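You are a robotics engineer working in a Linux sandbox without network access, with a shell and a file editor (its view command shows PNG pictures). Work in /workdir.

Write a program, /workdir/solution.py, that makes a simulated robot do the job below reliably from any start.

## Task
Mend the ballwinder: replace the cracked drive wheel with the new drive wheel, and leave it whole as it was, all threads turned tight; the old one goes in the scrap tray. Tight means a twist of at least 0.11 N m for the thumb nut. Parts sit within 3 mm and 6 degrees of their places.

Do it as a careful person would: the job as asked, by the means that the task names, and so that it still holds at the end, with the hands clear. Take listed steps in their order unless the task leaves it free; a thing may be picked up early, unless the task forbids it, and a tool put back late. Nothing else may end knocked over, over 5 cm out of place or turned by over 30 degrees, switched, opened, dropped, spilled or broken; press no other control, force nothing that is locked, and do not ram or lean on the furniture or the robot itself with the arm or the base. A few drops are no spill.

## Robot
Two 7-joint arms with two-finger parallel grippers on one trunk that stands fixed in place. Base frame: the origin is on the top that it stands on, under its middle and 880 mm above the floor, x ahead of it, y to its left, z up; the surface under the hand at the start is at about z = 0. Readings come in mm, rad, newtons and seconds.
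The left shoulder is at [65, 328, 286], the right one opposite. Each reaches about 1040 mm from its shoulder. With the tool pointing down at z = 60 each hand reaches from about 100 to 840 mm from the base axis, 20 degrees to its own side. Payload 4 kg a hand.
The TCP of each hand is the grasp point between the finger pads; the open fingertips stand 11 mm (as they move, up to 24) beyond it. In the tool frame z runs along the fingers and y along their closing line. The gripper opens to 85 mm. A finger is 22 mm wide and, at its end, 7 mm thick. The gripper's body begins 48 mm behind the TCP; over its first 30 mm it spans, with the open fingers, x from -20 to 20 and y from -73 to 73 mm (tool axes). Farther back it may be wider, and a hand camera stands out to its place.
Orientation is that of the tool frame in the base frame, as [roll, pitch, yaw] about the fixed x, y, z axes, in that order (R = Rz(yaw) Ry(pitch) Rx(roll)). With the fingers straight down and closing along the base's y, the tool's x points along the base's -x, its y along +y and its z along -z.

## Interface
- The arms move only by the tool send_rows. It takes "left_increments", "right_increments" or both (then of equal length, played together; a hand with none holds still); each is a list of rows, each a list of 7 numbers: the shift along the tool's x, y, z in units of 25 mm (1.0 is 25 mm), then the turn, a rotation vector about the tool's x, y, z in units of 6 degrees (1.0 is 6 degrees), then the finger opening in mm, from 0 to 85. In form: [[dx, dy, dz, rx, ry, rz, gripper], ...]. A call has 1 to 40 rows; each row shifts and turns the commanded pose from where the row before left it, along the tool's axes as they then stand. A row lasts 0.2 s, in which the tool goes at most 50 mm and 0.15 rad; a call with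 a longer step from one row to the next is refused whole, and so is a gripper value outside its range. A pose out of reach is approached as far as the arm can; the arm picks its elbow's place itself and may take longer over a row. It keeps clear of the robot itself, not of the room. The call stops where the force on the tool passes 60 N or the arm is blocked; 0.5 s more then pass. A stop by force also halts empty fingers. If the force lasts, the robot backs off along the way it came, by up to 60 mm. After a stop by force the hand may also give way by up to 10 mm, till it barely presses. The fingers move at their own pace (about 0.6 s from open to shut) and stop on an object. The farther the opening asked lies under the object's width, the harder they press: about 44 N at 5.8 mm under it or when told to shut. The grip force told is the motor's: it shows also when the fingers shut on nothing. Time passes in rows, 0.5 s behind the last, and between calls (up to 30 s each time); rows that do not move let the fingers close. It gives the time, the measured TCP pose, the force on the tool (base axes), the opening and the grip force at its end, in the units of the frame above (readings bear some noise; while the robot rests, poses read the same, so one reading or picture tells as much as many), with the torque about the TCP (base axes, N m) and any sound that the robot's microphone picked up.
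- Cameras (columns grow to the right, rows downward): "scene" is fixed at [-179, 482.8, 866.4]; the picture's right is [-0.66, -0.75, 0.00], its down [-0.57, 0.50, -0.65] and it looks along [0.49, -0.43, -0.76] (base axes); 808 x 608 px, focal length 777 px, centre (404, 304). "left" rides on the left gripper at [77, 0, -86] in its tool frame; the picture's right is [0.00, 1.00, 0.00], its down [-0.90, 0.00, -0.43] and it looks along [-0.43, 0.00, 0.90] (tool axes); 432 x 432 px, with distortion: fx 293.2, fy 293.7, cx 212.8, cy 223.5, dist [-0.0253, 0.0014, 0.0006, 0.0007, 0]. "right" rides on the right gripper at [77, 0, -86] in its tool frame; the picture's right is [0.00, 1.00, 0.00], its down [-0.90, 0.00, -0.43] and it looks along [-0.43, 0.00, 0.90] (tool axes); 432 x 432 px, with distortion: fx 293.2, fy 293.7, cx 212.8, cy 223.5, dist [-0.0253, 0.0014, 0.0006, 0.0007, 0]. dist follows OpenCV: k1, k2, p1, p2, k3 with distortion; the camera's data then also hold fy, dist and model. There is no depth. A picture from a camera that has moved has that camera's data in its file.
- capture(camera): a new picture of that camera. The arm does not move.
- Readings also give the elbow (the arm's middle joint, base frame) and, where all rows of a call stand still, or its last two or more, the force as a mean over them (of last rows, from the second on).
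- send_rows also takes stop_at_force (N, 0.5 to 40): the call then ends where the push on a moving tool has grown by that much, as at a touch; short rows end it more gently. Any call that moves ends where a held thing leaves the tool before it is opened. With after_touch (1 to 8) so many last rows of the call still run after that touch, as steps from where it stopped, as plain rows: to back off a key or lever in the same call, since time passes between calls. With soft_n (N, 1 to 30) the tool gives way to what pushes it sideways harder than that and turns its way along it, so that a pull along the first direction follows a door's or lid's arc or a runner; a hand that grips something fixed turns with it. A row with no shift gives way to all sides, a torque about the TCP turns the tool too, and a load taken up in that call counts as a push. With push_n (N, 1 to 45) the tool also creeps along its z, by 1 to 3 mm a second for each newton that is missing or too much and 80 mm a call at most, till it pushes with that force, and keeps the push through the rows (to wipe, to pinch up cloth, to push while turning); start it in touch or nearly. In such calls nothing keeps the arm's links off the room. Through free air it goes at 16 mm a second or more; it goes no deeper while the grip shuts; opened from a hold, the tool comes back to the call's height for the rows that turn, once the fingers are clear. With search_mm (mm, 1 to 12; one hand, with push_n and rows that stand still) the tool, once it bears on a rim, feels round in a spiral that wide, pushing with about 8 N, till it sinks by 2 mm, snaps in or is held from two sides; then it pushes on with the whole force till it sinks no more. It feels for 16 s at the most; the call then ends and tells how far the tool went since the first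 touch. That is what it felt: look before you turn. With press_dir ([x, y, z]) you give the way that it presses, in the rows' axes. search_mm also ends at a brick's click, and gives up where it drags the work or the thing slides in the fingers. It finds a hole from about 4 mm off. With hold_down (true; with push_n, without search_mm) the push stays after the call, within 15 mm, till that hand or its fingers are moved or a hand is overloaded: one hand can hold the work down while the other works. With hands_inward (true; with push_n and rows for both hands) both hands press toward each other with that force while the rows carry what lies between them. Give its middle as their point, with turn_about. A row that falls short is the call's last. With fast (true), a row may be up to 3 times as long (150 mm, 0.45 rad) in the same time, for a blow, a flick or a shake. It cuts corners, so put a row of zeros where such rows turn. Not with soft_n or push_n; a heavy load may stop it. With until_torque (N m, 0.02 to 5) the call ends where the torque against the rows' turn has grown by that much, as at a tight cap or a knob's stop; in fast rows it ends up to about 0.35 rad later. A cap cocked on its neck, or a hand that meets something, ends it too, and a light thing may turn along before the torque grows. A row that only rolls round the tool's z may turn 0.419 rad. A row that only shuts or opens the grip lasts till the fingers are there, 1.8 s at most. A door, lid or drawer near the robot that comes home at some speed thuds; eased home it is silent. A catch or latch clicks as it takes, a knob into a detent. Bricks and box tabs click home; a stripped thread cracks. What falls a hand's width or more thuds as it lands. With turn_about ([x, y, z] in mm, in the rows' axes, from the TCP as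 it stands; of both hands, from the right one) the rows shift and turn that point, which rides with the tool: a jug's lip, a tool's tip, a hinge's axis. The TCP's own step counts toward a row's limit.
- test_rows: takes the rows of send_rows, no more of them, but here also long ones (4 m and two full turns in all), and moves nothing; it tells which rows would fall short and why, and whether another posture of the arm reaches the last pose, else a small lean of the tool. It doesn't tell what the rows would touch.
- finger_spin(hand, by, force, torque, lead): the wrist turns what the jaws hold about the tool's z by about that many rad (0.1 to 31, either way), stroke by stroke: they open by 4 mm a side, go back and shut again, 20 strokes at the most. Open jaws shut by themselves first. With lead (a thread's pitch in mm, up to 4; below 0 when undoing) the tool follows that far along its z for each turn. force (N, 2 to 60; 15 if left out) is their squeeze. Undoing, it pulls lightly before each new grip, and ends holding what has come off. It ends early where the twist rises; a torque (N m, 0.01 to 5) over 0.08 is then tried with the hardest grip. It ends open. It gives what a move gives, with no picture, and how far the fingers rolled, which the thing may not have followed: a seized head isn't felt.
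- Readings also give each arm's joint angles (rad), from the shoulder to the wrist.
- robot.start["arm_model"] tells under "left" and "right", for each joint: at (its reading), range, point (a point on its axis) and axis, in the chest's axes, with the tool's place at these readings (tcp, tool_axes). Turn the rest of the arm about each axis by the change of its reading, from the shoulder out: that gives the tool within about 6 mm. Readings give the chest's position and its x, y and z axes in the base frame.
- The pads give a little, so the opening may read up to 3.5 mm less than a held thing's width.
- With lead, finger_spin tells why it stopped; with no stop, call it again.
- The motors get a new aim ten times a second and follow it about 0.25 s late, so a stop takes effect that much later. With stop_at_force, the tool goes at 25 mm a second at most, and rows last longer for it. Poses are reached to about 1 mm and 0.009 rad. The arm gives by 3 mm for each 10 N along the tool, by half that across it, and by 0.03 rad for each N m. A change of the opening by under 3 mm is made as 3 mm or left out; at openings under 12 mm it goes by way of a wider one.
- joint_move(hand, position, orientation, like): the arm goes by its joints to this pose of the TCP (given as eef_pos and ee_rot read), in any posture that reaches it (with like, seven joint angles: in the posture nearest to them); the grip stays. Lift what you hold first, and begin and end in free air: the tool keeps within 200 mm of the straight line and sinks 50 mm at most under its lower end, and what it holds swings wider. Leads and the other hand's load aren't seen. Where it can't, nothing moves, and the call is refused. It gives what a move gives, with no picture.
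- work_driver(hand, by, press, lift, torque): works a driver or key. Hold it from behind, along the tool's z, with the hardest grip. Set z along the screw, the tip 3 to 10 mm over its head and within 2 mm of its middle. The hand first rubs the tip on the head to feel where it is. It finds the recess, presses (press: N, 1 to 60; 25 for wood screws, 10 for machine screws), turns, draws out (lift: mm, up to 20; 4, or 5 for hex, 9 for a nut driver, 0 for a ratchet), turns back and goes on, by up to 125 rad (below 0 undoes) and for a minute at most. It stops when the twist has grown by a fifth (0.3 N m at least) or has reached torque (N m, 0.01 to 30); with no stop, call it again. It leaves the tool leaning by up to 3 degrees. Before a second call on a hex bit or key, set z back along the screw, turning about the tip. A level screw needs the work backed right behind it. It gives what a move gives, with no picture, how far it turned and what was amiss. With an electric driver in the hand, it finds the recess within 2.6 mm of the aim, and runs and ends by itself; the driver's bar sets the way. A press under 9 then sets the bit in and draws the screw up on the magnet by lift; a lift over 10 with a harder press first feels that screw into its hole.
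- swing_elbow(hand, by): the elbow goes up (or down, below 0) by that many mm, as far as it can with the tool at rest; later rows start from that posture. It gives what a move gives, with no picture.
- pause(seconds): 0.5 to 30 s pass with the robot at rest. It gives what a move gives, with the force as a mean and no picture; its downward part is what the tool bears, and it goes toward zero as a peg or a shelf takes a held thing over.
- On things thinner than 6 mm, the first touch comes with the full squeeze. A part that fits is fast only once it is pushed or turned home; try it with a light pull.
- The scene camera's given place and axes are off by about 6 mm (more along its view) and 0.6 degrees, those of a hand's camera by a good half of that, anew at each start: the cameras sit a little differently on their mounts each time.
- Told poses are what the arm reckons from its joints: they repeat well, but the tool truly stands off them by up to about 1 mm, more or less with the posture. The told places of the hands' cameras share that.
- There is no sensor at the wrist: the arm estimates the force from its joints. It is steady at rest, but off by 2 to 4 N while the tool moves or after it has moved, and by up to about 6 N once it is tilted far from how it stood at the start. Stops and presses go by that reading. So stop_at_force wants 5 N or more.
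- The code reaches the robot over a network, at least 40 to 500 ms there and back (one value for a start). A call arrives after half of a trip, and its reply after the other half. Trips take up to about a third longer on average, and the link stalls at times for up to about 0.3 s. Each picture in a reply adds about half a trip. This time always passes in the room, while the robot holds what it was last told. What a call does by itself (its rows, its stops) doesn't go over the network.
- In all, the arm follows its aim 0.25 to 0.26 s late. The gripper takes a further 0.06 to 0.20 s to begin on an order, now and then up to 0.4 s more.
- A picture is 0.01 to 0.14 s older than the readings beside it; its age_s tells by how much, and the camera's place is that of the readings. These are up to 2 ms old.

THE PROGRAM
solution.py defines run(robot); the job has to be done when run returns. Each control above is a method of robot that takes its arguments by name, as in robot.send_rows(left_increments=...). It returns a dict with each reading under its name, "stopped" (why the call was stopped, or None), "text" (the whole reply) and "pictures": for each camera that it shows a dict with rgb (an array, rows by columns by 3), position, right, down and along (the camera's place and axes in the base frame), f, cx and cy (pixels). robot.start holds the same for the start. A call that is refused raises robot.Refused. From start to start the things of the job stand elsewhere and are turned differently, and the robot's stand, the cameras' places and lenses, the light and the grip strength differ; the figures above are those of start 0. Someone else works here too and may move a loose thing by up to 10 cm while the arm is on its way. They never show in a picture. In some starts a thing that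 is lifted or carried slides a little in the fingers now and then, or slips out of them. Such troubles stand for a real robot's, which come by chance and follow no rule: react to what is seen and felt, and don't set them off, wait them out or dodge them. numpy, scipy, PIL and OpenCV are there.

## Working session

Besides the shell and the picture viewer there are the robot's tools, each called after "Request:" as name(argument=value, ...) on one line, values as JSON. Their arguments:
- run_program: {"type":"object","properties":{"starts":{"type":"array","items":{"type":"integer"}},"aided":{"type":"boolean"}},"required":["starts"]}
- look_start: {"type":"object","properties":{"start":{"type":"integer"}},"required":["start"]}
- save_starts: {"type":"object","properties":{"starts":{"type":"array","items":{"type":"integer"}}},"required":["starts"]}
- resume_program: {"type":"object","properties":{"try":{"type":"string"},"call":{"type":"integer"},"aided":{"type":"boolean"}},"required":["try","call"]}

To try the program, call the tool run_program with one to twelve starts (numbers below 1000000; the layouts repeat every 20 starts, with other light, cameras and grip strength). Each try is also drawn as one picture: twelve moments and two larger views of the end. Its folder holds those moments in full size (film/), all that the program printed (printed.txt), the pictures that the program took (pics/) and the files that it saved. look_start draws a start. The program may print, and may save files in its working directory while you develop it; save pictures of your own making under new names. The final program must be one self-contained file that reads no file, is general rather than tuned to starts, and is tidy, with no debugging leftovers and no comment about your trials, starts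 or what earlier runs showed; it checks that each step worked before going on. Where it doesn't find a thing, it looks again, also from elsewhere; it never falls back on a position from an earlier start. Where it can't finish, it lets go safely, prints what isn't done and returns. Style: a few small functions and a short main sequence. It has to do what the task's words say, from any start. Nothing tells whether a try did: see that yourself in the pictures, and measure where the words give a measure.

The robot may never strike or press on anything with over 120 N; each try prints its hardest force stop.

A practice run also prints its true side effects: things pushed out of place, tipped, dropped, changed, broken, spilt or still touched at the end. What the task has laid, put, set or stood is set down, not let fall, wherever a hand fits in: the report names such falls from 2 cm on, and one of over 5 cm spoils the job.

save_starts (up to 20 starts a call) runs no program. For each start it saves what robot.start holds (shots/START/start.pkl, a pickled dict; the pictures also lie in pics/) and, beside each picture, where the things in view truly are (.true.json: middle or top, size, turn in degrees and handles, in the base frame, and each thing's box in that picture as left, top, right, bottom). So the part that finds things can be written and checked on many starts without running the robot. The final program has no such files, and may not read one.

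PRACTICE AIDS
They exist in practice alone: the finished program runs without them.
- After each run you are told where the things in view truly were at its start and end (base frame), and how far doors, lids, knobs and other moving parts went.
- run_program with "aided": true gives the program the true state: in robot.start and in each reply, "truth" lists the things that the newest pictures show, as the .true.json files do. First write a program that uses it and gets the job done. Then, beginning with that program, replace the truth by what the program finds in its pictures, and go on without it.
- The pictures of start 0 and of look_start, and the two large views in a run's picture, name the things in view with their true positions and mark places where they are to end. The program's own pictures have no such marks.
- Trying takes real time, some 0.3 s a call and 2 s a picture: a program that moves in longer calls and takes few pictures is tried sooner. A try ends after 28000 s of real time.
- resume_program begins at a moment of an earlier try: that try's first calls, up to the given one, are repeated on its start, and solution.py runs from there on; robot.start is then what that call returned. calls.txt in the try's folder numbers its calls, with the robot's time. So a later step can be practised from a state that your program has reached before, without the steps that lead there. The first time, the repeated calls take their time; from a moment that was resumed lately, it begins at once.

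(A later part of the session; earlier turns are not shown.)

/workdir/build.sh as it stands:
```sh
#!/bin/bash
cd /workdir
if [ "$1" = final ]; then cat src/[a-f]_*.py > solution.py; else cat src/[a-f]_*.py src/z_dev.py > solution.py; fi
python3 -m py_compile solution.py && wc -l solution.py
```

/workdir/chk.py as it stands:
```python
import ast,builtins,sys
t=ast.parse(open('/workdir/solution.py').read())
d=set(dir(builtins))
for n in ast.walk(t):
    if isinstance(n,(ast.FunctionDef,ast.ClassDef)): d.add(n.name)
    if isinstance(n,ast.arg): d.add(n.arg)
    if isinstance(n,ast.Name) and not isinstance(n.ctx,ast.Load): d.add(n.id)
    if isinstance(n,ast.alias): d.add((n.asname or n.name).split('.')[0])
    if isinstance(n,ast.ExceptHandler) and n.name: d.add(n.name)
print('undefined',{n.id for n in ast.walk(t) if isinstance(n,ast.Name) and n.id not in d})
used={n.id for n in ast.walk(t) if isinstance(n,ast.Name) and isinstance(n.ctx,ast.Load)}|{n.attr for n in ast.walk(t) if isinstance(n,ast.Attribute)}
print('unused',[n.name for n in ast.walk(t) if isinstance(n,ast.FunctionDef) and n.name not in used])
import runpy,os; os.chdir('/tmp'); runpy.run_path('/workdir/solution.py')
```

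```bash
cd /workdir && cat src/f_job.py
```

```text
# ---------------------------------------------------------------- finding the things

SURE = 0.4  # the share of an outline that has to be met for a thing to count as seen


def easy_yaw(hand):
    """The tool's yaw for round things and for looking round."""
    return -100 if hand.side == "right" else 70


def is_wheel(hand, thing):
    return thing in (hand.bench.old_wheel, hand.bench.new_wheel)


def glimpse(hand, thing, view):
    """Is the thing about where it is believed to be? If so, its pose is brought up to date."""
    where, share = fit_pose([view], thing.shape, thing.pose, hand.bench.around(thing))
    if share >= SURE:
        thing.pose = where
    return share >= SURE


def sightings(bench, thing, view, near):
    """Where the picture may show the thing: on the board, on its seat or in the tray."""
    others = bench.around(thing)
    if thing is bench.base:
        return search(view, thing.shape, near, [], 100, 24)
    fits = [fit for fit in search(view, thing.shape, near, others, 150, thing.repeat)
            if thing.seat is None or bench.overlap(fit[0][None, :3, 3], 0, thing) < 5]
    if thing.seat is not None:
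        for height in (0, 6) if thing is bench.nut else (0,):
            seat = shifted(bench.seat_of(thing), z=height)
            fits += [fit for fit in search(view, thing.shape, seat, others, 0, thing.repeat)
                     if apart(fit[0], seat) < 3]
        if bench.tray.pose is not None and thing is not bench.new_wheel:
            floor = upright(*bench.tray.pose[:2, 3], BOARD + TRAY_FLOOR, yaw_of(near))
            if thing is bench.old_wheel or not bench.old_wheel.pose[2, 3] < BOARD + 10:
                fits += search(view, thing.shape, floor, others, 70, thing.repeat)
    return fits


def find(hand, thing, near):
    """Look for a thing from above, first near the given pose, then from elsewhere."""
    for x, y in ((0, 0), (0, -110), (0, 110), (-90, 0), (90, 0)):
        guess = upright(near[0, 3] + x, near[1, 3] + y, BOARD, yaw_of(near))
        distance = hand.bearing(guess)[1]
        stand = hand.shoulder + (guess[:2, 3] - hand.shoulder) * np.clip(distance, 240, 630) / distance
        hand.opening = 0 if hand.load else 85
        view = hand.look_from((*stand, 290), easy_yaw(hand))
        where, share = max(sightings(hand.bench, thing, view, guess), key=lambda fit: fit[1], default=(guess, 0))
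        if share >= 0.7:
            return where
    raise Stuck(f"the {thing.name} is nowhere to be seen")


def base_stands(bench, view):
    """Does the winder still stand where it is believed to?"""
    where, share = fit_pose([view], bench.base.shape, bench.base.pose, bench.around(bench.base))
    return share >= 0.35 and apart(where, bench.base.pose) < 4


def check_base(bench, view):
    if not base_stands(bench, view):
        raise Mishap("the winder is not seen where it stood")


def calibrate(hand, views, things):
    """Fit the camera's mount together with the place of a group of things seen from several sides."""
    anchor, still = things[0].pose, hand.bench.around(*things)

    def scene(values):
        hand.mount.correction[:] = values[:6]
        motion = nudged(anchor, np.r_[values[6:8], 0, 0, 0, values[8]]) @ inverse(anchor)
        group = [(thing.shape, motion @ thing.pose) for thing in things]
        return [(shape, where, still + [other for other in group if other[0] is not shape])
                for shape, where in group]

    values, share = adjust(views, scene, (7, 7, 7, 1, 1, 1, 25, 25, 8), (10, 7, 5, 3, 2))
    for thing, (_, where, _) in zip(things, scene(values)):
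        thing.pose = where
    if share < 0.75:
        hand.mount.correction[:] = 0
        raise Mishap(f"the {hand.side} camera's pictures of the {things[0].name} do not agree")


def spot_winder(hand):
    """Find the whole winder, by its cone and then by the things under it."""
    bench = hand.bench
    parts = [bench.old_wheel, bench.bridge, bench.cone]
    to_post = pose((-POST, 0, 0))
    whole = [Piece(apply(to_post @ seat, piece.points), piece.shade) for shape, seat in
             [(bench.base.shape, pose())] + [(part.shape, part.seat) for part in parts]
             for piece in shape if piece.shade != "hole"]
    for x, y in ((280, 0), (300, 150), (300, -200), (430, 0)):
        view = hand.look_from((x, y, 340), -90, 25)
        cone, _ = search(view, bench.cone.shape, upright(x, y + 50, BOARD + bench.cone.seat[2, 3]), [], 260, 0)[0]
        where, share = search(view, whole, upright(*cone[:2, 3], BOARD), [], 8, 360)[0]
        if share >= 0.7:
            bench.base.pose = where @ to_post
            for part in parts + [bench.nut]:
                part.pose = bench.seat_of(part)
            return view
    raise Stuck("the ballwinder is nowhere to be seen")


def survey(hand):
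    """Pictures of the winder from three sides."""
    x, y = hand.bench.base.pose[:2, 3]
    hand.opening = 85
    return [hand.look_from((x + dx, y + dy, z), yaw) for dx, dy, z, yaw in
            ((15, -10, 215, -10), (0, 10, 230, -90), (-10, -10, 205, -170))]


def measure_winder(hand, _):
    """Find the winder, calibrate the camera on it, and note how the crank points."""
    bench = hand.bench
    views = [spot_winder(hand), *survey(hand)]
    calibrate(hand, views, [bench.base, bench.old_wheel, bench.bridge, bench.cone, bench.nut])
    crank, others = bench.crank, bench.around(bench.crank)
    seen, _ = search(views[2], crank.shape, bench.seat_of(crank), others, 0, 360)[0]
    crank.pose, share = fit_pose(views, crank.shape, upright(*bench.seat_of(crank)[:3, 3], yaw_of(seen)),
                                 others, (0.01, 0.01, 0.01, 0.01, 0.01, 6))
    if share < 0.5:
        raise Mishap("the crank is not to be seen on the winder")
    crank.seat = inverse(bench.base.pose) @ crank.pose
    bench.board = bench.base.pose


def measure_new_wheel(hand, _):
    """Find the new wheel and calibrate the camera on it."""
    wheel = hand.bench.new_wheel
    wheel.pose = find(hand, wheel, hand.bench.board @ wheel.berth)
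    x, y = wheel.pose[:2, 3]
    away = hand.bearing(wheel.pose)[0]
    views = [hand.look_from((x + 30, y, z), away + yaw) for z, yaw in ((220, 220), (200, 130), (180, 40))]
    calibrate(hand, views, [wheel])


# ---------------------------------------------------------------- handling the parts

def grasp_pose(hand, thing, destination):
    """The tool pose to grip the thing with: the one with most room among those that the arm likes."""
    pinch = apply(thing.pose, thing.pinch)
    tilt = 0
    if thing.repeat:
        yaws = yaw_of(thing.pose) + np.arange(0, 360, thing.repeat)
        yaws = sorted(yaws, key=lambda yaw: abs(wrapped(yaw - easy_yaw(hand))))[:1]
    elif is_wheel(hand, thing):
        nearest = min(hand.bearing(thing.pose)[1], hand.bearing(destination)[1])
        tilt = np.clip((275 - nearest) / 4, 0, 28)
        yaws = hand.bearing(thing.pose)[0] + hand.sign * np.array([45, 25, 65])
    else:
        yaws = easy_yaw(hand) + np.array([0, -25, 25, -50, 50, -75, 75, 100])
    pinch[2] += 11 * np.sin(np.radians(tilt))
    tools = [pointing_down(pinch, yaw, tilt) @ pose((0, 0, -FINGERTIP)) for yaw in yaws]
    body = hand_points(thing.width + 14)
    overlaps = hand.bench.overlap(np.array([apply(tool, body) for tool in tools]), 4, thing)
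    return tools[int(np.argmin(np.maximum(overlaps, 0)))]


def holding(hand, thing):
    return abs(hand.read("gripper_width") - thing.width) < 3.5


def reach_for(hand, thing, destination):
    """Bring the open fingers round the thing, going by fresh pictures of it."""
    hand.opening = thing.width + 14
    above = grasp_pose(hand, thing, destination)
    hand.travel(shifted(above, z=thing.clearance))
    if not glimpse(hand, thing, hand.look()):
        raise Mishap(f"the {thing.name} was not where it had been")
    aimed, grasp = thing.pose, grasp_pose(hand, thing, destination)
    hand.move(shifted(grasp, z=hand.tool[2, 3] - grasp[2, 3]))
    if hand.move(grasp, stride=10, stop_at_force=9):
        raise Mishap(f"the fingers met something on their way down to the {thing.name}")
    hand.settle(grasp)
    if not glimpse(hand, thing, hand.look()) or apart(aimed, thing.pose) > 3:
        raise Mishap(f"the {thing.name} is not between the fingers")


def take_hold(hand, thing):
    """Note how the gripped thing sits in the fingers, which have centred it."""
    if not holding(hand, thing):
        raise Mishap(f"the fingers missed the {thing.name}")
    hold = inverse(hand.tool) @ thing.pose
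    hand.load, hand.hold = thing, shifted(hold, y=-apply(hold, thing.pinch)[1])
    hand.first_view = hand.look()


def check_grip(hand):
    if not holding(hand, hand.load):
        raise Mishap(f"the {hand.load.name} slipped out of the fingers")


def follow_slide(hand, view):
    """See whether the load has sunk or swung in the fingers, and bring the hold up to date."""
    thing = hand.load
    check_grip(hand)
    if likeness(hand.first_view, view, thing.shape, hand.hold) < 0.3:
        hold, share = search_fingers(view, thing.shape, hand.hold)
        seen = hand.tool @ hold
        if share > 0.55:
            thing.pose = seen if tilt_of(seen) > 7 else shifted(thing.pose, z=seen[2, 3] - thing.pose[2, 3])
            hand.hold, hand.first_view = inverse(hand.tool) @ thing.pose, view


def draw_up(hand):
    """Draw the load straight up: off the spindle or the post, or clear of the board."""
    bench, thing = hand.bench, hand.load
    height = max(BOARD + POST_TOP + 12 - thing.pose[2, 3], 0) if bench.on_winder(thing) else 20
    if hand.rise(height, stride=5, stop_at_force=22 if thing is bench.cone else 14):
        raise Mishap(f"the {thing.name} did not come up with the fingers")
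    check_grip(hand)


def pick_up(hand, thing, destination):
    if thing is hand.bench.nut and hand.bench.on_winder(thing):
        undo_nut(hand)
    else:
        reach_for(hand, thing, destination)
        hand.fingers(0)
    take_hold(hand, thing)
    draw_up(hand)


def tool_for(hand, where):
    """The tool pose that puts the load there. A round thing gets the turn that suits the arm."""
    thing, tool = hand.load, where @ inverse(hand.hold)
    wanted = hand.bearing(where)[0] + hand.sign * 45 if is_wheel(hand, thing) else easy_yaw(hand)
    turn = 0 if thing.repeat else wrapped(wanted + 180 - yaw_of(tool))
    return where @ upright(yaw=turn) @ inverse(hand.hold)


def release(hand, where):
    """Open the fingers, draw them up, and see that the thing has stayed there."""
    thing, hand.load = hand.load, None
    thing.pose = upright(*where[:3, 3], yaw_of(thing.pose))
    hand.fingers(thing.width + 14)
    hand.rise(thing.clearance)
    if not glimpse(hand, thing, hand.look()):
        raise Mishap(f"the {thing.name} is not seen where it was let go")


def set_aside(hand):
    """Set the load down: the cracked wheel in the tray, any other part on a free place of the board."""
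    bench, thing = hand.bench, hand.load
    scrap = thing is bench.old_wheel
    where = shifted(bench.tray.pose, z=TRAY_FLOOR) if scrap else bench.free_place(thing)
    hand.travel(tool_for(hand, shifted(where, z=35)))
    view = hand.look()
    follow_slide(hand, view)
    if scrap:
        if not glimpse(hand, bench.tray, view):
            bench.tray.pose = find(hand, bench.tray, bench.tray.pose)
        where = shifted(bench.tray.pose, z=TRAY_FLOOR)
    hand.travel(tool_for(hand, shifted(where, z=35)))
    touched = hand.move(tool_for(hand, shifted(where, z=-12)), stride=5, stop_at_force=6)
    check_grip(hand)
    if not touched or thing.pose[2, 3] > where[2, 3] + (14 if scrap else 25):
        raise Mishap(f"the {thing.name} did not come to stand where it should")
    release(hand, where)


def lower_onto_seat(hand, height, slack):
    """Thread the load over the spindle or the post, down to that height above its seat, within the slack."""
    bench, thing = hand.bench, hand.load
    seat = bench.seat_of(thing)
    hand.travel(tool_for(hand, shifted(seat, z=POST_TOP + 25 - thing.seat[2, 3])))
    view = hand.look()
    follow_slide(hand, view)
    if tilt_of(thing.pose) > 7:
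        raise Mishap(f"the {thing.name} has swung in the fingers")
    check_base(bench, view)
    above = tool_for(hand, shifted(seat, z=POST_TOP + 6 - thing.seat[2, 3]))
    if not hand.move(above, stride=5, stop_at_force=7):
        hand.settle(above)
        hand.rise(seat[2, 3] + height - 5 - thing.pose[2, 3], stride=5, stop_at_force=7)
    check_grip(hand)
    if thing.pose[2, 3] > seat[2, 3] + height + slack:
        hand.send([grip_row(0)] * 5, push_n=10, search_mm=4, press_dir=(-hand.tool[2, :3]).tolist())
    if thing.pose[2, 3] > seat[2, 3] + height + slack:
        raise Mishap(f"the {thing.name} does not go down onto its seat")


def seated(bench, thing):
    seat = bench.seat_of(thing)
    turned = abs(wrapped(yaw_of(thing.pose) - yaw_of(seat))) if thing is bench.crank else 0
    return apart(thing.pose, seat) < 2.5 and turned < 4


def mount(hand, thing):
    """Put a part on its seat; the cone is pressed home."""
    bench = hand.bench
    pick_up(hand, thing, bench.seat_of(thing))
    hand.heard = ""
    lower_onto_seat(hand, 0, 7)
    if thing is bench.cone:
        hand.send([grip_row(0)] * 12, push_n=32)
        hand.rise(3)
        if "snap" not in hand.heard:
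            raise Mishap("the cone did not snap home")
    release(hand, bench.seat_of(thing))
    if not seated(bench, thing):
        raise Mishap(f"the {thing.name} does not sit as it should")


def take_off(hand, thing):
    """Take a part off the winder and lay it aside."""
    bench = hand.bench
    if thing is bench.old_wheel and bench.tray.pose is None:
        bench.tray.pose = find(hand, bench.tray, bench.board @ upright(-280, -100))
    if not bench.laid_aside(thing):
        pick_up(hand, thing, bench.tray.pose if thing is bench.old_wheel else bench.free_place(thing))
        set_aside(hand)


# ---------------------------------------------------------------- the thumb nut

STROKE = 96     # the fingers swing this far between the crank's knob and the cone
THREAD = 6.3    # how high above its seat the nut leaves the thread
NUT_GAP = 36    # the opening in which the fingers swing back round the nut
TWIST = 0.3     # N m: ends a stroke; well over the 0.11 asked for, and over the noise of the reading


def roll(angle, opening, step=24):
    """Rows that turn the tool about its own axis; above 0 they tighten. Shut fingers follow the thread."""
    count = int(np.ceil(abs(angle) / step))
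    advance = 0 if opening else angle / 360 * PITCH
    return [[0, 0, advance / count / 25, 0, 0, angle / count / 6, opening]] * count


def stroke_start(bench, way, height):
    """The tool pose round the nut from which a stroke begins; way is 1 to tighten and -1 to undo."""
    behind = yaw_of(bench.base.pose) + 180
    middle = behind + wrapped(yaw_of(bench.seat_of(bench.crank)) - behind) / 2
    x, y, z = apply(bench.seat_of(bench.nut), bench.nut.pinch)
    return pointing_down((x, y, z + np.clip(height, 0, THREAD) + FINGERTIP), middle + way * STROKE / 2)


def undo_nut(hand):
    """Unscrew the nut until it follows a light pull; it ends in the fingers."""
    bench, nut = hand.bench, hand.bench.nut
    stroke = [grip_row(0)] + roll(-STROKE, 0) + [grip_row(NUT_GAP)] + roll(STROKE, NUT_GAP)
    height = nut.pose[2, 3] - bench.seat_of(nut)[2, 3]
    start, hand.opening = stroke_start(bench, -1, height), NUT_GAP
    hand.travel(shifted(start, z=45))
    check_base(bench, hand.look())
    if hand.move(start, stride=10, stop_at_force=9):
        raise Mishap("the fingers met something on their way down to the thumb nut")
    for _ in range(12):
        hand.settle(start)
        hand.send(stroke * 4)
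        height += 4 * STROKE / 360 * PITCH
        start = stroke_start(bench, -1, height)
        hand.fingers(0)
        if not holding(hand, nut):
            raise Mishap("the fingers missed the thumb nut")
        before = hand.tool[2, 3]
        hand.rise(5, stride=2)
        if hand.tool[2, 3] - before > 2.2:
            nut.pose = shifted(bench.seat_of(nut), z=THREAD + hand.tool[2, 3] - before)
            return
        hand.send([[0, 0, 5 / 25, 0, 0, 0, 0]])
        hand.fingers(NUT_GAP)
    raise Stuck("the thumb nut does not come off")


def screw_down(hand):
    """Turn the nut until it ends three strokes of four; returns how far it has gone down by then."""
    depth, stops = 0, []
    hand.fingers(NUT_GAP)
    hand.move(stroke_start(hand.bench, 1, THREAD))
    while sum(stops[-4:]) < 3:
        if len(stops) >= 40:
            raise Mishap("the thumb nut does not get tight")
        hand.settle(stroke_start(hand.bench, 1, THREAD - depth))
        hand.fingers(0)
        start = hand.tool
        stopped = hand.send(roll(STROKE, 0), until_torque=TWIST)
        stops.append("torque" in (stopped or ""))
        angle = np.clip(turn_between(start, hand.tool)[2], 1, STROKE) if stopped else STROKE
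        depth += angle / 360 * PITCH
        hand.send([grip_row(NUT_GAP)] + roll(-angle, NUT_GAP))
    return depth


def fit_nut(hand, nut):
    """Set the nut on the end of the thread and screw it tight."""
    bench = hand.bench
    pick_up(hand, nut, bench.seat_of(nut))
    lower_onto_seat(hand, THREAD, 3)
    hand.load = None
    if screw_down(hand) < THREAD - 1.5:
        raise Mishap("the thumb nut binds before it is down")
    nut.pose = bench.seat_of(nut)
    hand.rise(nut.clearance)
    if not glimpse(hand, nut, hand.look()) or apart(nut.pose, bench.seat_of(nut)) > 3:
        raise Mishap("the thumb nut is not seen on its seat")


# ---------------------------------------------------------------- the job

def inspect(hand, _):
    """Look the winder over, and leave the hand clear above it."""
    bench = hand.bench
    views = survey(hand)
    hand.rise(60)
    for thing in (bench.new_wheel, bench.bridge, bench.cone, bench.crank, bench.nut):
        thing.pose, share = fit_pose(views, thing.shape, bench.seat_of(thing), bench.around(thing))
        if share < SURE or not seated(bench, thing):
            print(f"Not sure that the {thing.name} sits as it should.")


def step_back(hand, _):
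    """Make room for the other hand."""
    hand.travel(pointing_down((345, 390 * hand.sign + 60, 320), easy_yaw(hand)))


def empty_hand(hand):
    """Set down what is still held; else open the fingers and draw them up."""
    if hand.load and holding(hand, hand.load):
        draw_up(hand)
        set_aside(hand)
    else:
        hand.load = None
        hand.fingers(max(hand.opening, 42))
        hand.rise(max(0, 150 - hand.tool[2, 3]), stride=20)


def take_stock(hand, thing):
    """Find the winder and the thing anew."""
    bench = hand.bench
    thing.pose, last_seen = None, thing.pose
    try:
        where = find(hand, bench.base, bench.base.pose)
        if apart(where, bench.base.pose) > 4:
            bench.move_base(where)
        last_seen = find(hand, thing, last_seen)
    finally:
        thing.pose = last_seen


def persist(step, hand, thing):
    """Carry out a step; after a mishap empty the hand, find the thing anew and begin the step again."""
    for attempt in range(8):
        try:
            if attempt:
                empty_hand(hand)
            if attempt and thing:
                take_stock(hand, thing)
            return step(hand, thing)
        except Mishap as mishap:
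            print(f"Once more: {mishap}.")
    raise Stuck("that step failed again and again")


def let_go(hand):
    """Lower whatever is still held until it bears on something, let go of it, and draw the hand up."""
    if hand.load:
        hand.rise(BOARD - 10 - hand.load.pose[2, 3], stride=5, stop_at_force=6)
    hand.load = None
    hand.fingers(max(hand.read("gripper_width") + 14, 42))
    hand.rise(max(0, 230 - hand.tool[2, 3]), stride=20)


def run(robot):
    bench = Bench()
    left, right = Hand(robot, bench, "left"), Hand(robot, bench, "right")
    left.unwind(pointing_down((340, 450, 330), 70, 20), [-0.4, 0.2, 0, 1.6, 0, 1.3, 2.2])
    right.unwind(pointing_down((280, 0, 340), -90, 25), [1.0, 0.3, 0, 1.5, 0, 1.3, 0.6])
    steps = [(measure_winder, right, None),
             *[(take_off, right, part) for part in (bench.nut, bench.crank, bench.cone, bench.bridge, bench.old_wheel)],
             (step_back, right, None), (measure_new_wheel, left, None),
             (mount, left, bench.new_wheel), (step_back, left, None),
             *[(mount, right, part) for part in (bench.bridge, bench.cone, bench.crank)],
             (fit_nut, right, bench.nut), (inspect, right, None)]
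    for number, (step, hand, thing) in enumerate(steps):
        try:
            persist(step, hand, thing)
        except (Stuck, robot.Refused) as trouble:
            let_go(hand)
            left_over = [f"{step.__name__} ({thing.name})" for step, _, thing in steps[number:] if thing]
            print(f"Stopped: {trouble}. Not done: {', '.join(left_over) or 'the last look'}.")
            return
    print("The new wheel is in, the winder is whole and the cracked wheel lies in the scrap tray.")
```

```bash
cd /workdir && ./build.sh final && python3 chk.py; cat lg.sh; ls runs | tail -5; nproc; free -g
```

```text
1062 solution.py
undefined set()
unused ['run', '__init__', '__init__', '__init__', '__init__', '__init__']
#!/bin/bash
for d in /workdir/runs/$1_start*; do echo; echo == ${d##*/};  grep -E ">>|!!|send|screw|SLID" $d/log.txt | grep -v -E "heard: (pop|snap)|new wheel is in" | sed 's/; the commanded pose is now the measured one//; s/stopped in row/r/g; s/the torque grew by the amount asked/TQ/; s/ (right hand)//; s/     send \[\]//; s/ None$//; s/] r [0-9].*the tool/]/' | cut -c1-170| awk '/TQ/{printf "%s:%s ", $1,$3; next} /screw_down/{print "depth",$4; next} {print}' | head -${2:-16}; done
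020_start112
020_start113
020_start115
020_start116
020_start117
2
               total        used        free      shared  buff/cache   available
Mem:               3           0           3           0           0           3
Swap:              0           0           0
```

Request:
run_program(starts=[212,215,218,219], aided=false)

```text
start 212: the program ran to its end; ended at 634 s after 375 calls; force stops 0; side effects: none; picture: runs/021_start212/film.png
truly, at the start (base frame, mm): drive wheel middle [357.0, 353.0, 25.0], turned -36.0 degrees; winder bridge middle [254.0, 68.0, 69.0], turned -90.0 degrees; winder crank middle [246.0, 14.0, 99.0], turned -120.0 degrees; winder cone middle [254.0, 107.0, 119.0], turned -90.0 degrees; thumb nut middle [254.0, 30.0, 99.0], turned -90.0 degrees; cracked drive wheel middle [254.0, 30.0, 51.0], turned -90.0 degrees; scrap tray top [360.0, -255.0, 16.0], turned -90.0 degrees; paste dauber middle [500.0, 320.0, 30.0], turned 90.0 degrees; leaflet middle [597.0, -68.0, 133.0], turned -91.0 degrees; paste pot middle [510.0, 400.0, 15.0], turned -90.0 degrees; ballwinder base middle [254.0, 65.0, 71.0], turned -90.0 degrees; winder repair board middle [320.0, 65.0, 6.0], turned -90.0 degrees; scrap tray middle [360.0, -255.0, 25.0], turned -90.0 degrees; pattern weight middle [620.0, 470.0, 23.0], turned 90.0 degrees; card embosser crank middle [790.0, 288.0, 115.0], turned to 0.0 degrees (shut 0.0, open 360.0); pattern weight middle [620.0, 550.0, 23.0], turned 90.0 degrees
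truly, at the end (base frame, mm): drive wheel middle [253.0, 29.0, 51.0], turned -98.0 degrees; winder bridge middle [253.0, 68.0, 69.0], turned -90.0 degrees; winder crank middle [245.0, 14.0, 99.0], turned -120.0 degrees; winder cone middle [254.0, 106.0, 119.0], turned -89.0 degrees; thumb nut middle [253.0, 30.0, 99.0], turned 62.0 degrees; cracked drive wheel middle [372.0, -263.0, 29.0], turned -139.0 degrees; scrap tray top [360.0, -255.0, 16.0], turned -90.0 degrees; ballwinder base middle [253.0, 65.0, 71.0], turned -90.0 degrees; winder repair board middle [320.0, 65.0, 6.0], turned -90.0 degrees; paste pot middle [510.0, 400.0, 15.0], turned -90.0 degrees; paste dauber middle [500.0, 320.0, 30.0], turned 90.0 degrees; scrap tray middle [360.0, -255.0, 25.0], turned -90.0 degrees; leaflet middle [597.0, -68.0, 133.0], turned -91.0 degrees
truly, parts that move: card embosser crank turns from 0 (shut) to 360 (open) degrees: 0 at the start, 0 to 0 on the way, 0 at the end; card embosser roller turns from 0 (shut) to 360 (open) degrees: 0 at the start, 0 to 0 on the way, 0 at the end; card embosser lower roller turns from 0 (shut) to 360 (open) degrees: 0 at the start, 0 to 0 on the way, 0 at the end
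Once more: the cracked wheel is not seen where it was let go.
The new wheel is in, the winder is whole and the cracked wheel lies in the scrap tray.

start 215: the program ran to its end; ended at 601 s after 366 calls; force stops 0; side effects: none; picture: runs/021_start215/film.png
truly, at the start (base frame, mm): drive wheel middle [348.0, 329.0, 25.0], turned -72.0 degrees; winder bridge middle [254.0, 68.0, 69.0], turned -90.0 degrees; winder crank middle [246.0, 14.0, 99.0], turned -120.0 degrees; winder cone middle [254.0, 107.0, 119.0], turned -90.0 degrees; thumb nut middle [254.0, 30.0, 99.0], turned -90.0 degrees; cracked drive wheel middle [254.0, 30.0, 51.0], turned -90.0 degrees; scrap tray top [360.0, -255.0, 16.0], turned -90.0 degrees; paste dauber middle [500.0, 320.0, 30.0], turned 90.0 degrees; leaflet middle [595.0, -73.0, 133.0], turned -92.0 degrees; paste pot middle [510.0, 400.0, 15.0], turned -90.0 degrees; winder repair board middle [320.0, 65.0, 6.0], turned -90.0 degrees; ballwinder base middle [254.0, 65.0, 71.0], turned -90.0 degrees; scrap tray middle [360.0, -255.0, 25.0], turned -90.0 degrees; card embosser crank middle [790.0, 288.0, 115.0], turned to 0.0 degrees (shut 0.0, open 360.0); pattern weight middle [620.0, 470.0, 23.0], turned 90.0 degrees; card embosser roller middle [790.0, 150.0, 66.0], turned to 0.0 degrees (shut 0.0, open 360.0)
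truly, at the end (base frame, mm): drive wheel middle [254.0, 30.0, 51.0], turned -129.0 degrees; winder bridge middle [254.0, 69.0, 69.0], turned -90.0 degrees; winder crank middle [246.0, 14.0, 99.0], turned -119.0 degrees; winder cone middle [254.0, 107.0, 119.0], turned -89.0 degrees; thumb nut middle [254.0, 30.0, 99.0], turned 56.0 degrees; cracked drive wheel middle [361.0, -255.0, 29.0], turned -138.0 degrees; ballwinder base middle [254.0, 65.0, 71.0], turned -90.0 degrees; winder repair board middle [320.0, 65.0, 6.0], turned -90.0 degrees; paste pot middle [510.0, 400.0, 15.0], turned -90.0 degrees; paste dauber middle [500.0, 320.0, 30.0], turned 90.0 degrees; scrap tray middle [360.0, -255.0, 25.0], turned -90.0 degrees; leaflet middle [595.0, -73.0, 133.0], turned -92.0 degrees; pattern weight middle [620.0, 470.0, 23.0], turned 90.0 degrees; pattern weight middle [620.0, 550.0, 23.0], turned 90.0 degrees
truly, parts that move: card embosser crank turns from 0 (shut) to 360 (open) degrees: 0 at the start, 0 to 0 on the way, 0 at the end; card embosser roller turns from 0 (shut) to 360 (open) degrees: 0 at the start, 0 to 0 on the way, 0 at the end; card embosser lower roller turns from 0 (shut) to 360 (open) degrees: 0 at the start, 0 to 0 on the way, 0 at the end
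The new wheel is in, the winder is whole and the cracked wheel lies in the scrap tray.

start 218: the program ran to its end; ended at 674 s after 381 calls; force stops 0; side effects: none; picture: runs/021_start218/film.png
truly, at the start (base frame, mm): drive wheel middle [290.0, 306.0, 25.0], turned -70.0 degrees; winder bridge middle [254.0, 68.0, 69.0], turned -90.0 degrees; winder crank middle [246.0, 14.0, 99.0], turned -120.0 degrees; winder cone middle [254.0, 107.0, 119.0], turned -90.0 degrees; thumb nut middle [254.0, 30.0, 99.0], turned -90.0 degrees; cracked drive wheel middle [254.0, 30.0, 51.0], turned -90.0 degrees; scrap tray top [360.0, -255.0, 16.0], turned -90.0 degrees; leaflet middle [580.0, -78.0, 133.0], turned -90.0 degrees; scrap tray middle [360.0, -255.0, 25.0], turned -90.0 degrees; paste dauber middle [500.0, 320.0, 30.0], turned 90.0 degrees; winder repair board middle [320.0, 65.0, 6.0], turned -90.0 degrees; paste pot middle [510.0, 400.0, 15.0], turned -90.0 degrees; ballwinder base middle [254.0, 65.0, 71.0], turned -90.0 degrees; yellow t-shirt middle [589.0, -388.0, 38.0], its own corners (two of the hem, then the upper outer ends) [[507.0, -396.0, 6.0], [573.0, -383.0, 6.0], [637.0, -486.0, 6.0], [531.0, -320.0, 6.0]], the middle of its top edge [669.0, -409.0, 6.0], 19% lying open; sewing basket middle [580.0, -402.0, 45.0], turned -90.0 degrees; card embosser pressure lever middle [827.0, 32.0, 116.0], turned to -40.0 degrees (shut -40.0, open 10.0)
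truly, at the end (base frame, mm): drive wheel middle [254.0, 30.0, 51.0], turned -121.0 degrees; winder bridge middle [254.0, 69.0, 69.0], turned -90.0 degrees; winder crank middle [246.0, 14.0, 99.0], turned -119.0 degrees; winder cone middle [254.0, 106.0, 119.0], turned -88.0 degrees; thumb nut middle [254.0, 30.0, 99.0], turned 58.0 degrees; cracked drive wheel middle [361.0, -255.0, 29.0], turned -138.0 degrees; scrap tray top [360.0, -255.0, 16.0], turned -90.0 degrees; ballwinder base middle [254.0, 65.0, 71.0], turned -90.0 degrees; winder repair board middle [320.0, 65.0, 6.0], turned -90.0 degrees; paste pot middle [510.0, 400.0, 15.0], turned -90.0 degrees; scrap tray middle [360.0, -255.0, 25.0], turned -90.0 degrees; leaflet middle [580.0, -78.0, 133.0], turned -90.0 degrees; pattern weight middle [620.0, 550.0, 23.0], turned 90.0 degrees
truly, parts that move: card embosser pressure lever turns from -40 (shut) to 10 (open) degrees: -40 at the start, -40 to -40 on the way, -40 at the end; card embosser roller turns from 0 (shut) to 360 (open) degrees: 0 at the start, 0 to 0 on the way, 0 at the end; card embosser roller yoke slides from 0 (shut) to 4 (open) mm: 0 at the start, 0 to 0 on the way, 0 at the end; card embosser lower roller turns from 0 (shut) to 360 (open) degrees: 0 at the start, 0 to 0 on the way, 0 at the end
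The new wheel is in, the winder is whole and the cracked wheel lies in the scrap tray.

start 219: the program ran to its end; ended at 551 s after 374 calls; force stops 0; side effects: none; picture: runs/021_start219/film.png
truly, at the start (base frame, mm): drive wheel middle [275.0, 293.0, 25.0], turned 153.0 degrees; winder bridge middle [254.0, 68.0, 69.0], turned -90.0 degrees; winder crank middle [246.0, 14.0, 99.0], turned -120.0 degrees; winder cone middle [254.0, 107.0, 119.0], turned -90.0 degrees; thumb nut middle [254.0, 30.0, 99.0], turned -90.0 degrees; cracked drive wheel middle [254.0, 30.0, 51.0], turned -90.0 degrees; scrap tray top [360.0, -255.0, 16.0], turned -90.0 degrees; leaflet middle [580.0, -78.0, 133.0], turned -90.0 degrees; paste dauber middle [500.0, 320.0, 30.0], turned 90.0 degrees; scrap tray middle [360.0, -255.0, 25.0], turned -90.0 degrees; winder repair board middle [320.0, 65.0, 6.0], turned -90.0 degrees; ballwinder base middle [254.0, 65.0, 71.0], turned -90.0 degrees; paste pot middle [510.0, 400.0, 15.0], turned -90.0 degrees
truly, at the end (base frame, mm): drive wheel middle [254.0, 30.0, 51.0], turned 104.0 degrees; winder bridge middle [254.0, 69.0, 69.0], turned -90.0 degrees; winder crank middle [245.0, 14.0, 99.0], turned -120.0 degrees; winder cone middle [254.0, 107.0, 119.0], turned -89.0 degrees; thumb nut middle [254.0, 30.0, 99.0], turned 62.0 degrees; cracked drive wheel middle [360.0, -255.0, 29.0], turned -138.0 degrees; scrap tray top [360.0, -255.0, 16.0], turned -90.0 degrees; ballwinder base middle [254.0, 65.0, 71.0], turned -90.0 degrees; winder repair board middle [320.0, 65.0, 6.0], turned -90.0 degrees; paste dauber middle [500.0, 320.0, 30.0], turned 90.0 degrees; scrap tray middle [360.0, -255.0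, 25.0], turned -90.0 degrees; leaflet middle [580.0, -78.0, 133.0], turned -90.0 degrees; ink pad middle [300.0, 710.0, 8.0], turned -90.0 degrees; repair ticket middle [430.0, 710.0, 1.0], turned -90.0 degrees; pattern weight middle [620.0, 550.0, 23.0], turned 90.0 degrees; pattern weight middle [620.0, 630.0, 23.0], turned 90.0 degrees
truly, parts that move: packing table top center drawer slides from 0 (shut) to 288 (open) mm: 0 at the start, 0 to 0 on the way, 0 at the end; card embosser roller turns from 0 (shut) to 360 (open) degrees: 0 at the start, 0 to 0 on the way, 0 at the end; card embosser lower roller turns from 0 (shut) to 360 (open) degrees: 0 at the start, 0 to 0 on the way, 0 at the end
The new wheel is in, the winder is whole and the cracked wheel lies in the scrap tray.
```

View /workdir/runs/021_start212/film.png

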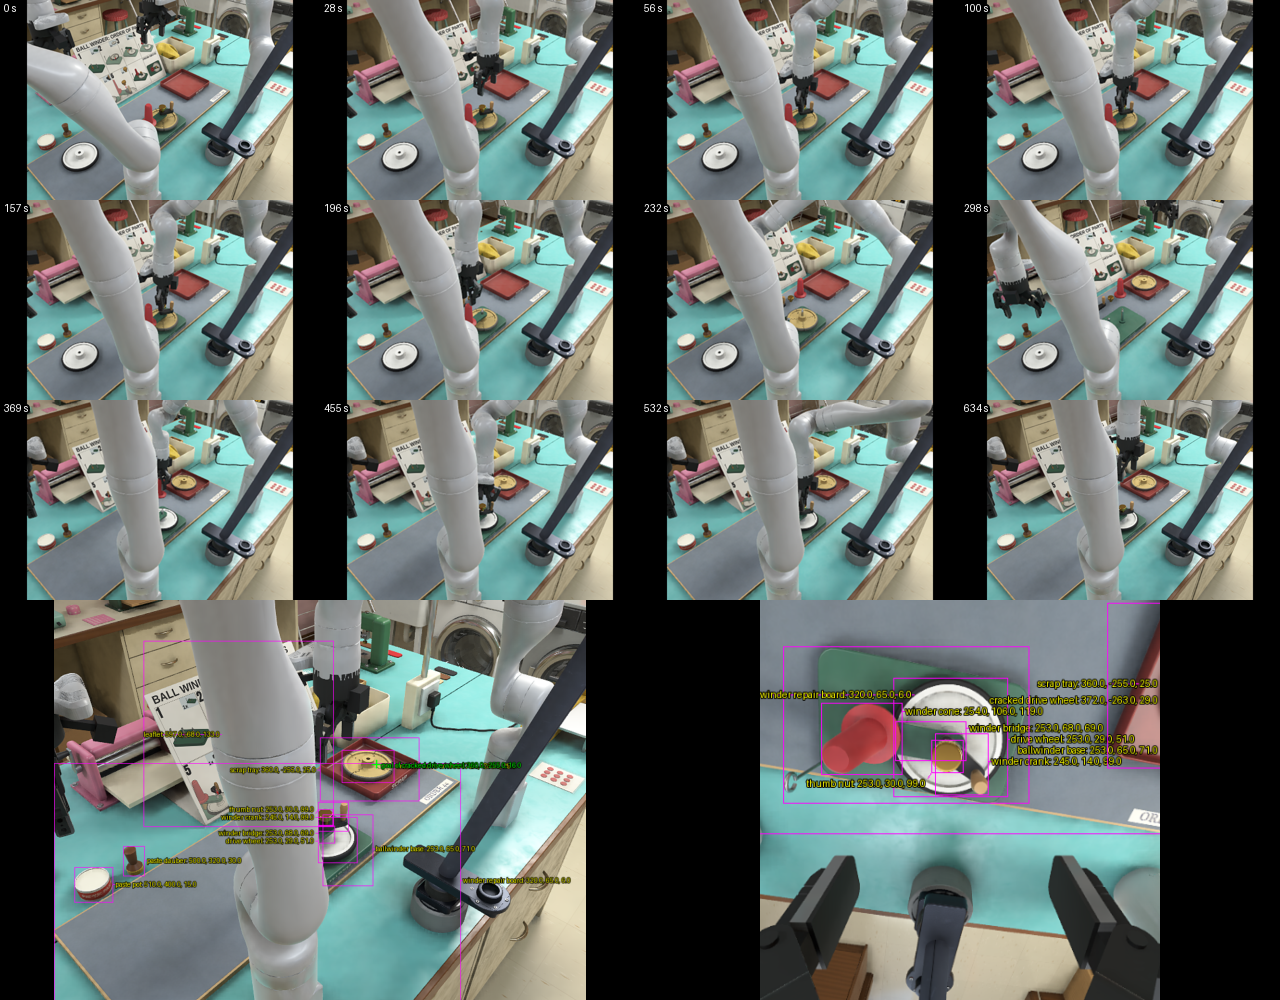

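```bash
cd /workdir && cp solution.py locked_021.py && ls runs/021_start212 runs/021_start212/pics | head -120 && cut -c1-200 runs/021_start212/calls.txt | sed -n 95,150p
```

```text
runs/021_start212:
calls.txt
film
film.png
pics
printed.txt
solution.py

runs/021_start212/pics:
000_left.json
000_left.png
000_right.json
000_right.png
000_scene.json
000_scene.png
010_right.json
010_right.png
013_right.json
013_right.png
015_right.json
015_right.png
018_right.json
018_right.png
020_right.json
020_right.png
073_right.json
073_right.png
076_right.json
076_right.png
082_right.json
082_right.png
084_right.json
084_right.png
089_right.json
089_right.png
091_right.json
091_right.png
095_right.json
095_right.png
100_right.json
100_right.png
102_right.json
102_right.png
106_right.json
106_right.png
108_right.json
108_right.png
112_right.json
112_right.png
117_right.json
117_right.png
119_right.json
119_right.png
126_right.json
126_right.png
128_right.json
128_right.png
132_right.json
132_right.png
137_right.json
137_right.png
139_right.json
139_right.png
142_right.json
142_right.png
146_right.json
146_right.png
148_right.json
148_right.png
152_right.json
152_right.png
157_right.json
157_right.png
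162_right.json
162_right.png
164_right.json
164_right.png
167_left.json
167_left.png
169_left.json
169_left.png
172_left.json
172_left.png
174_left.json
174_left.png
176_left.json
176_left.png
182_left.json
182_left.png
184_left.json
184_left.png
188_left.json
188_left.png
197_left.json
197_left.png
200_right.json
200_right.png
206_right.json
206_right.png
208_right.json
208_right.png
212_right.json
212_right.png
219_right.json
219_right.png
221_right.json
221_right.png
226_right.json
226_right.png
228_right.json
228_right.png
231_right.json
231_right.png
239_right.json
239_right.png
241_right.json
241_right.png
247_right.json
247_right.png
249_right.json
95 213.4 s send_rows
96 214.5 s send_rows
97 214.8 s capture
98 217.3 s send_rows
99 217.6 s capture
100 218.7 s send_rows
101 221.6 s send_rows
102 222.6 s send_rows
103 223.5 s send_rows
104 224.5 s send_rows
105 224.7 s capture
106 226.3 s send_rows
107 226.5 s capture
108 229.4 s send_rows
109 231.7 s send_rows
110 232.0 s capture
111 233.8 s send_rows
112 236.4 s send_rows
113 237.6 s send_rows
114 238.7 s send_rows
115 239.0 s capture
116 242.3 s send_rows
117 242.6 s capture
118 251.1 s send_rows
119 251.3 s capture
120 252.4 s send_rows
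121 255.3 s send_rows
122 256.3 s send_rows
123 256.5 s capture
124 258.1 s send_rows
125 258.3 s capture
126 262.2 s send_rows
127 265.1 s send_rows
128 265.4 s capture
129 268.2 s send_rows
130 271.2 s send_rows
131 272.3 s send_rows
132 273.5 s send_rows
133 273.7 s capture
134 274.9 s send_rows
135 276.0 s send_rows
136 279.8 s send_rows
137 280.1 s capture
138 283.6 s send_rows
139 283.9 s capture
140 286.4 s send_rows
141 288.4 s send_rows
142 288.6 s capture
143 294.3 s send_rows
144 294.5 s capture
145 298.0 s send_rows
146 298.2 s capture
147 301.7 s send_rows
148 302.0 s capture
149 304.1 s send_rows
150 304.4 s capture
```

```bash
cd /workdir && cat mont.py | head -30; python3 - <<'E'
from PIL import Image
ims=[Image.open(f'runs/021_start212/pics/{n}_right.png') for n in (132,137,139,142,146,148,152,157,162,164)]
W=Image.new('RGB',(5*320,2*320))
for i,m in enumerate(ims): W.paste(m.resize((320,320)),((i%5)*320,(i//5)*320))
W.save('my/m1.png')
E
```

```text
import sys, pickle, cv2, numpy as np, glob
from PIL import Image
def mont(files, out, scale=2, cols=2, crop=None):
    ims=[]
    for f in files:
        im=Image.open(f).convert('RGB')
        if crop: im=im.crop(crop)
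        ims.append(im.resize((int(im.width*scale),int(im.height*scale)),Image.LANCZOS))
    w,h=max(i.width for i in ims),max(i.height for i in ims)
    W=Image.new('RGB',(w*cols,h*((len(ims)+cols-1)//cols)))
    for i,im in enumerate(ims): W.paste(im,(w*(i%cols),h*(i//cols)))
    W.save(out)
if __name__=='__main__':
    mont(sys.argv[4:], sys.argv[1], float(sys.argv[2]), int(sys.argv[3]))
```

View /workdir/my/m1.png

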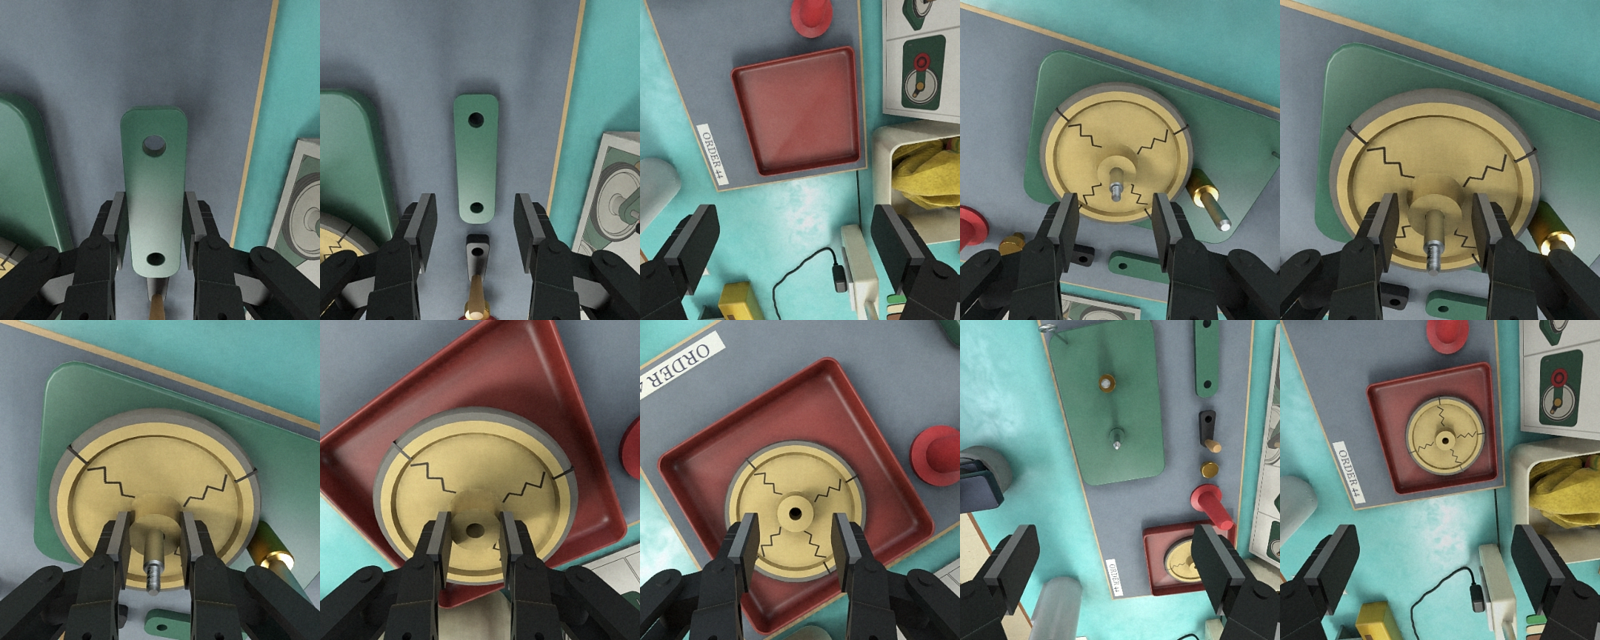

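```bash
cd /workdir && ./build.sh
```

```text
1144 solution.py
```

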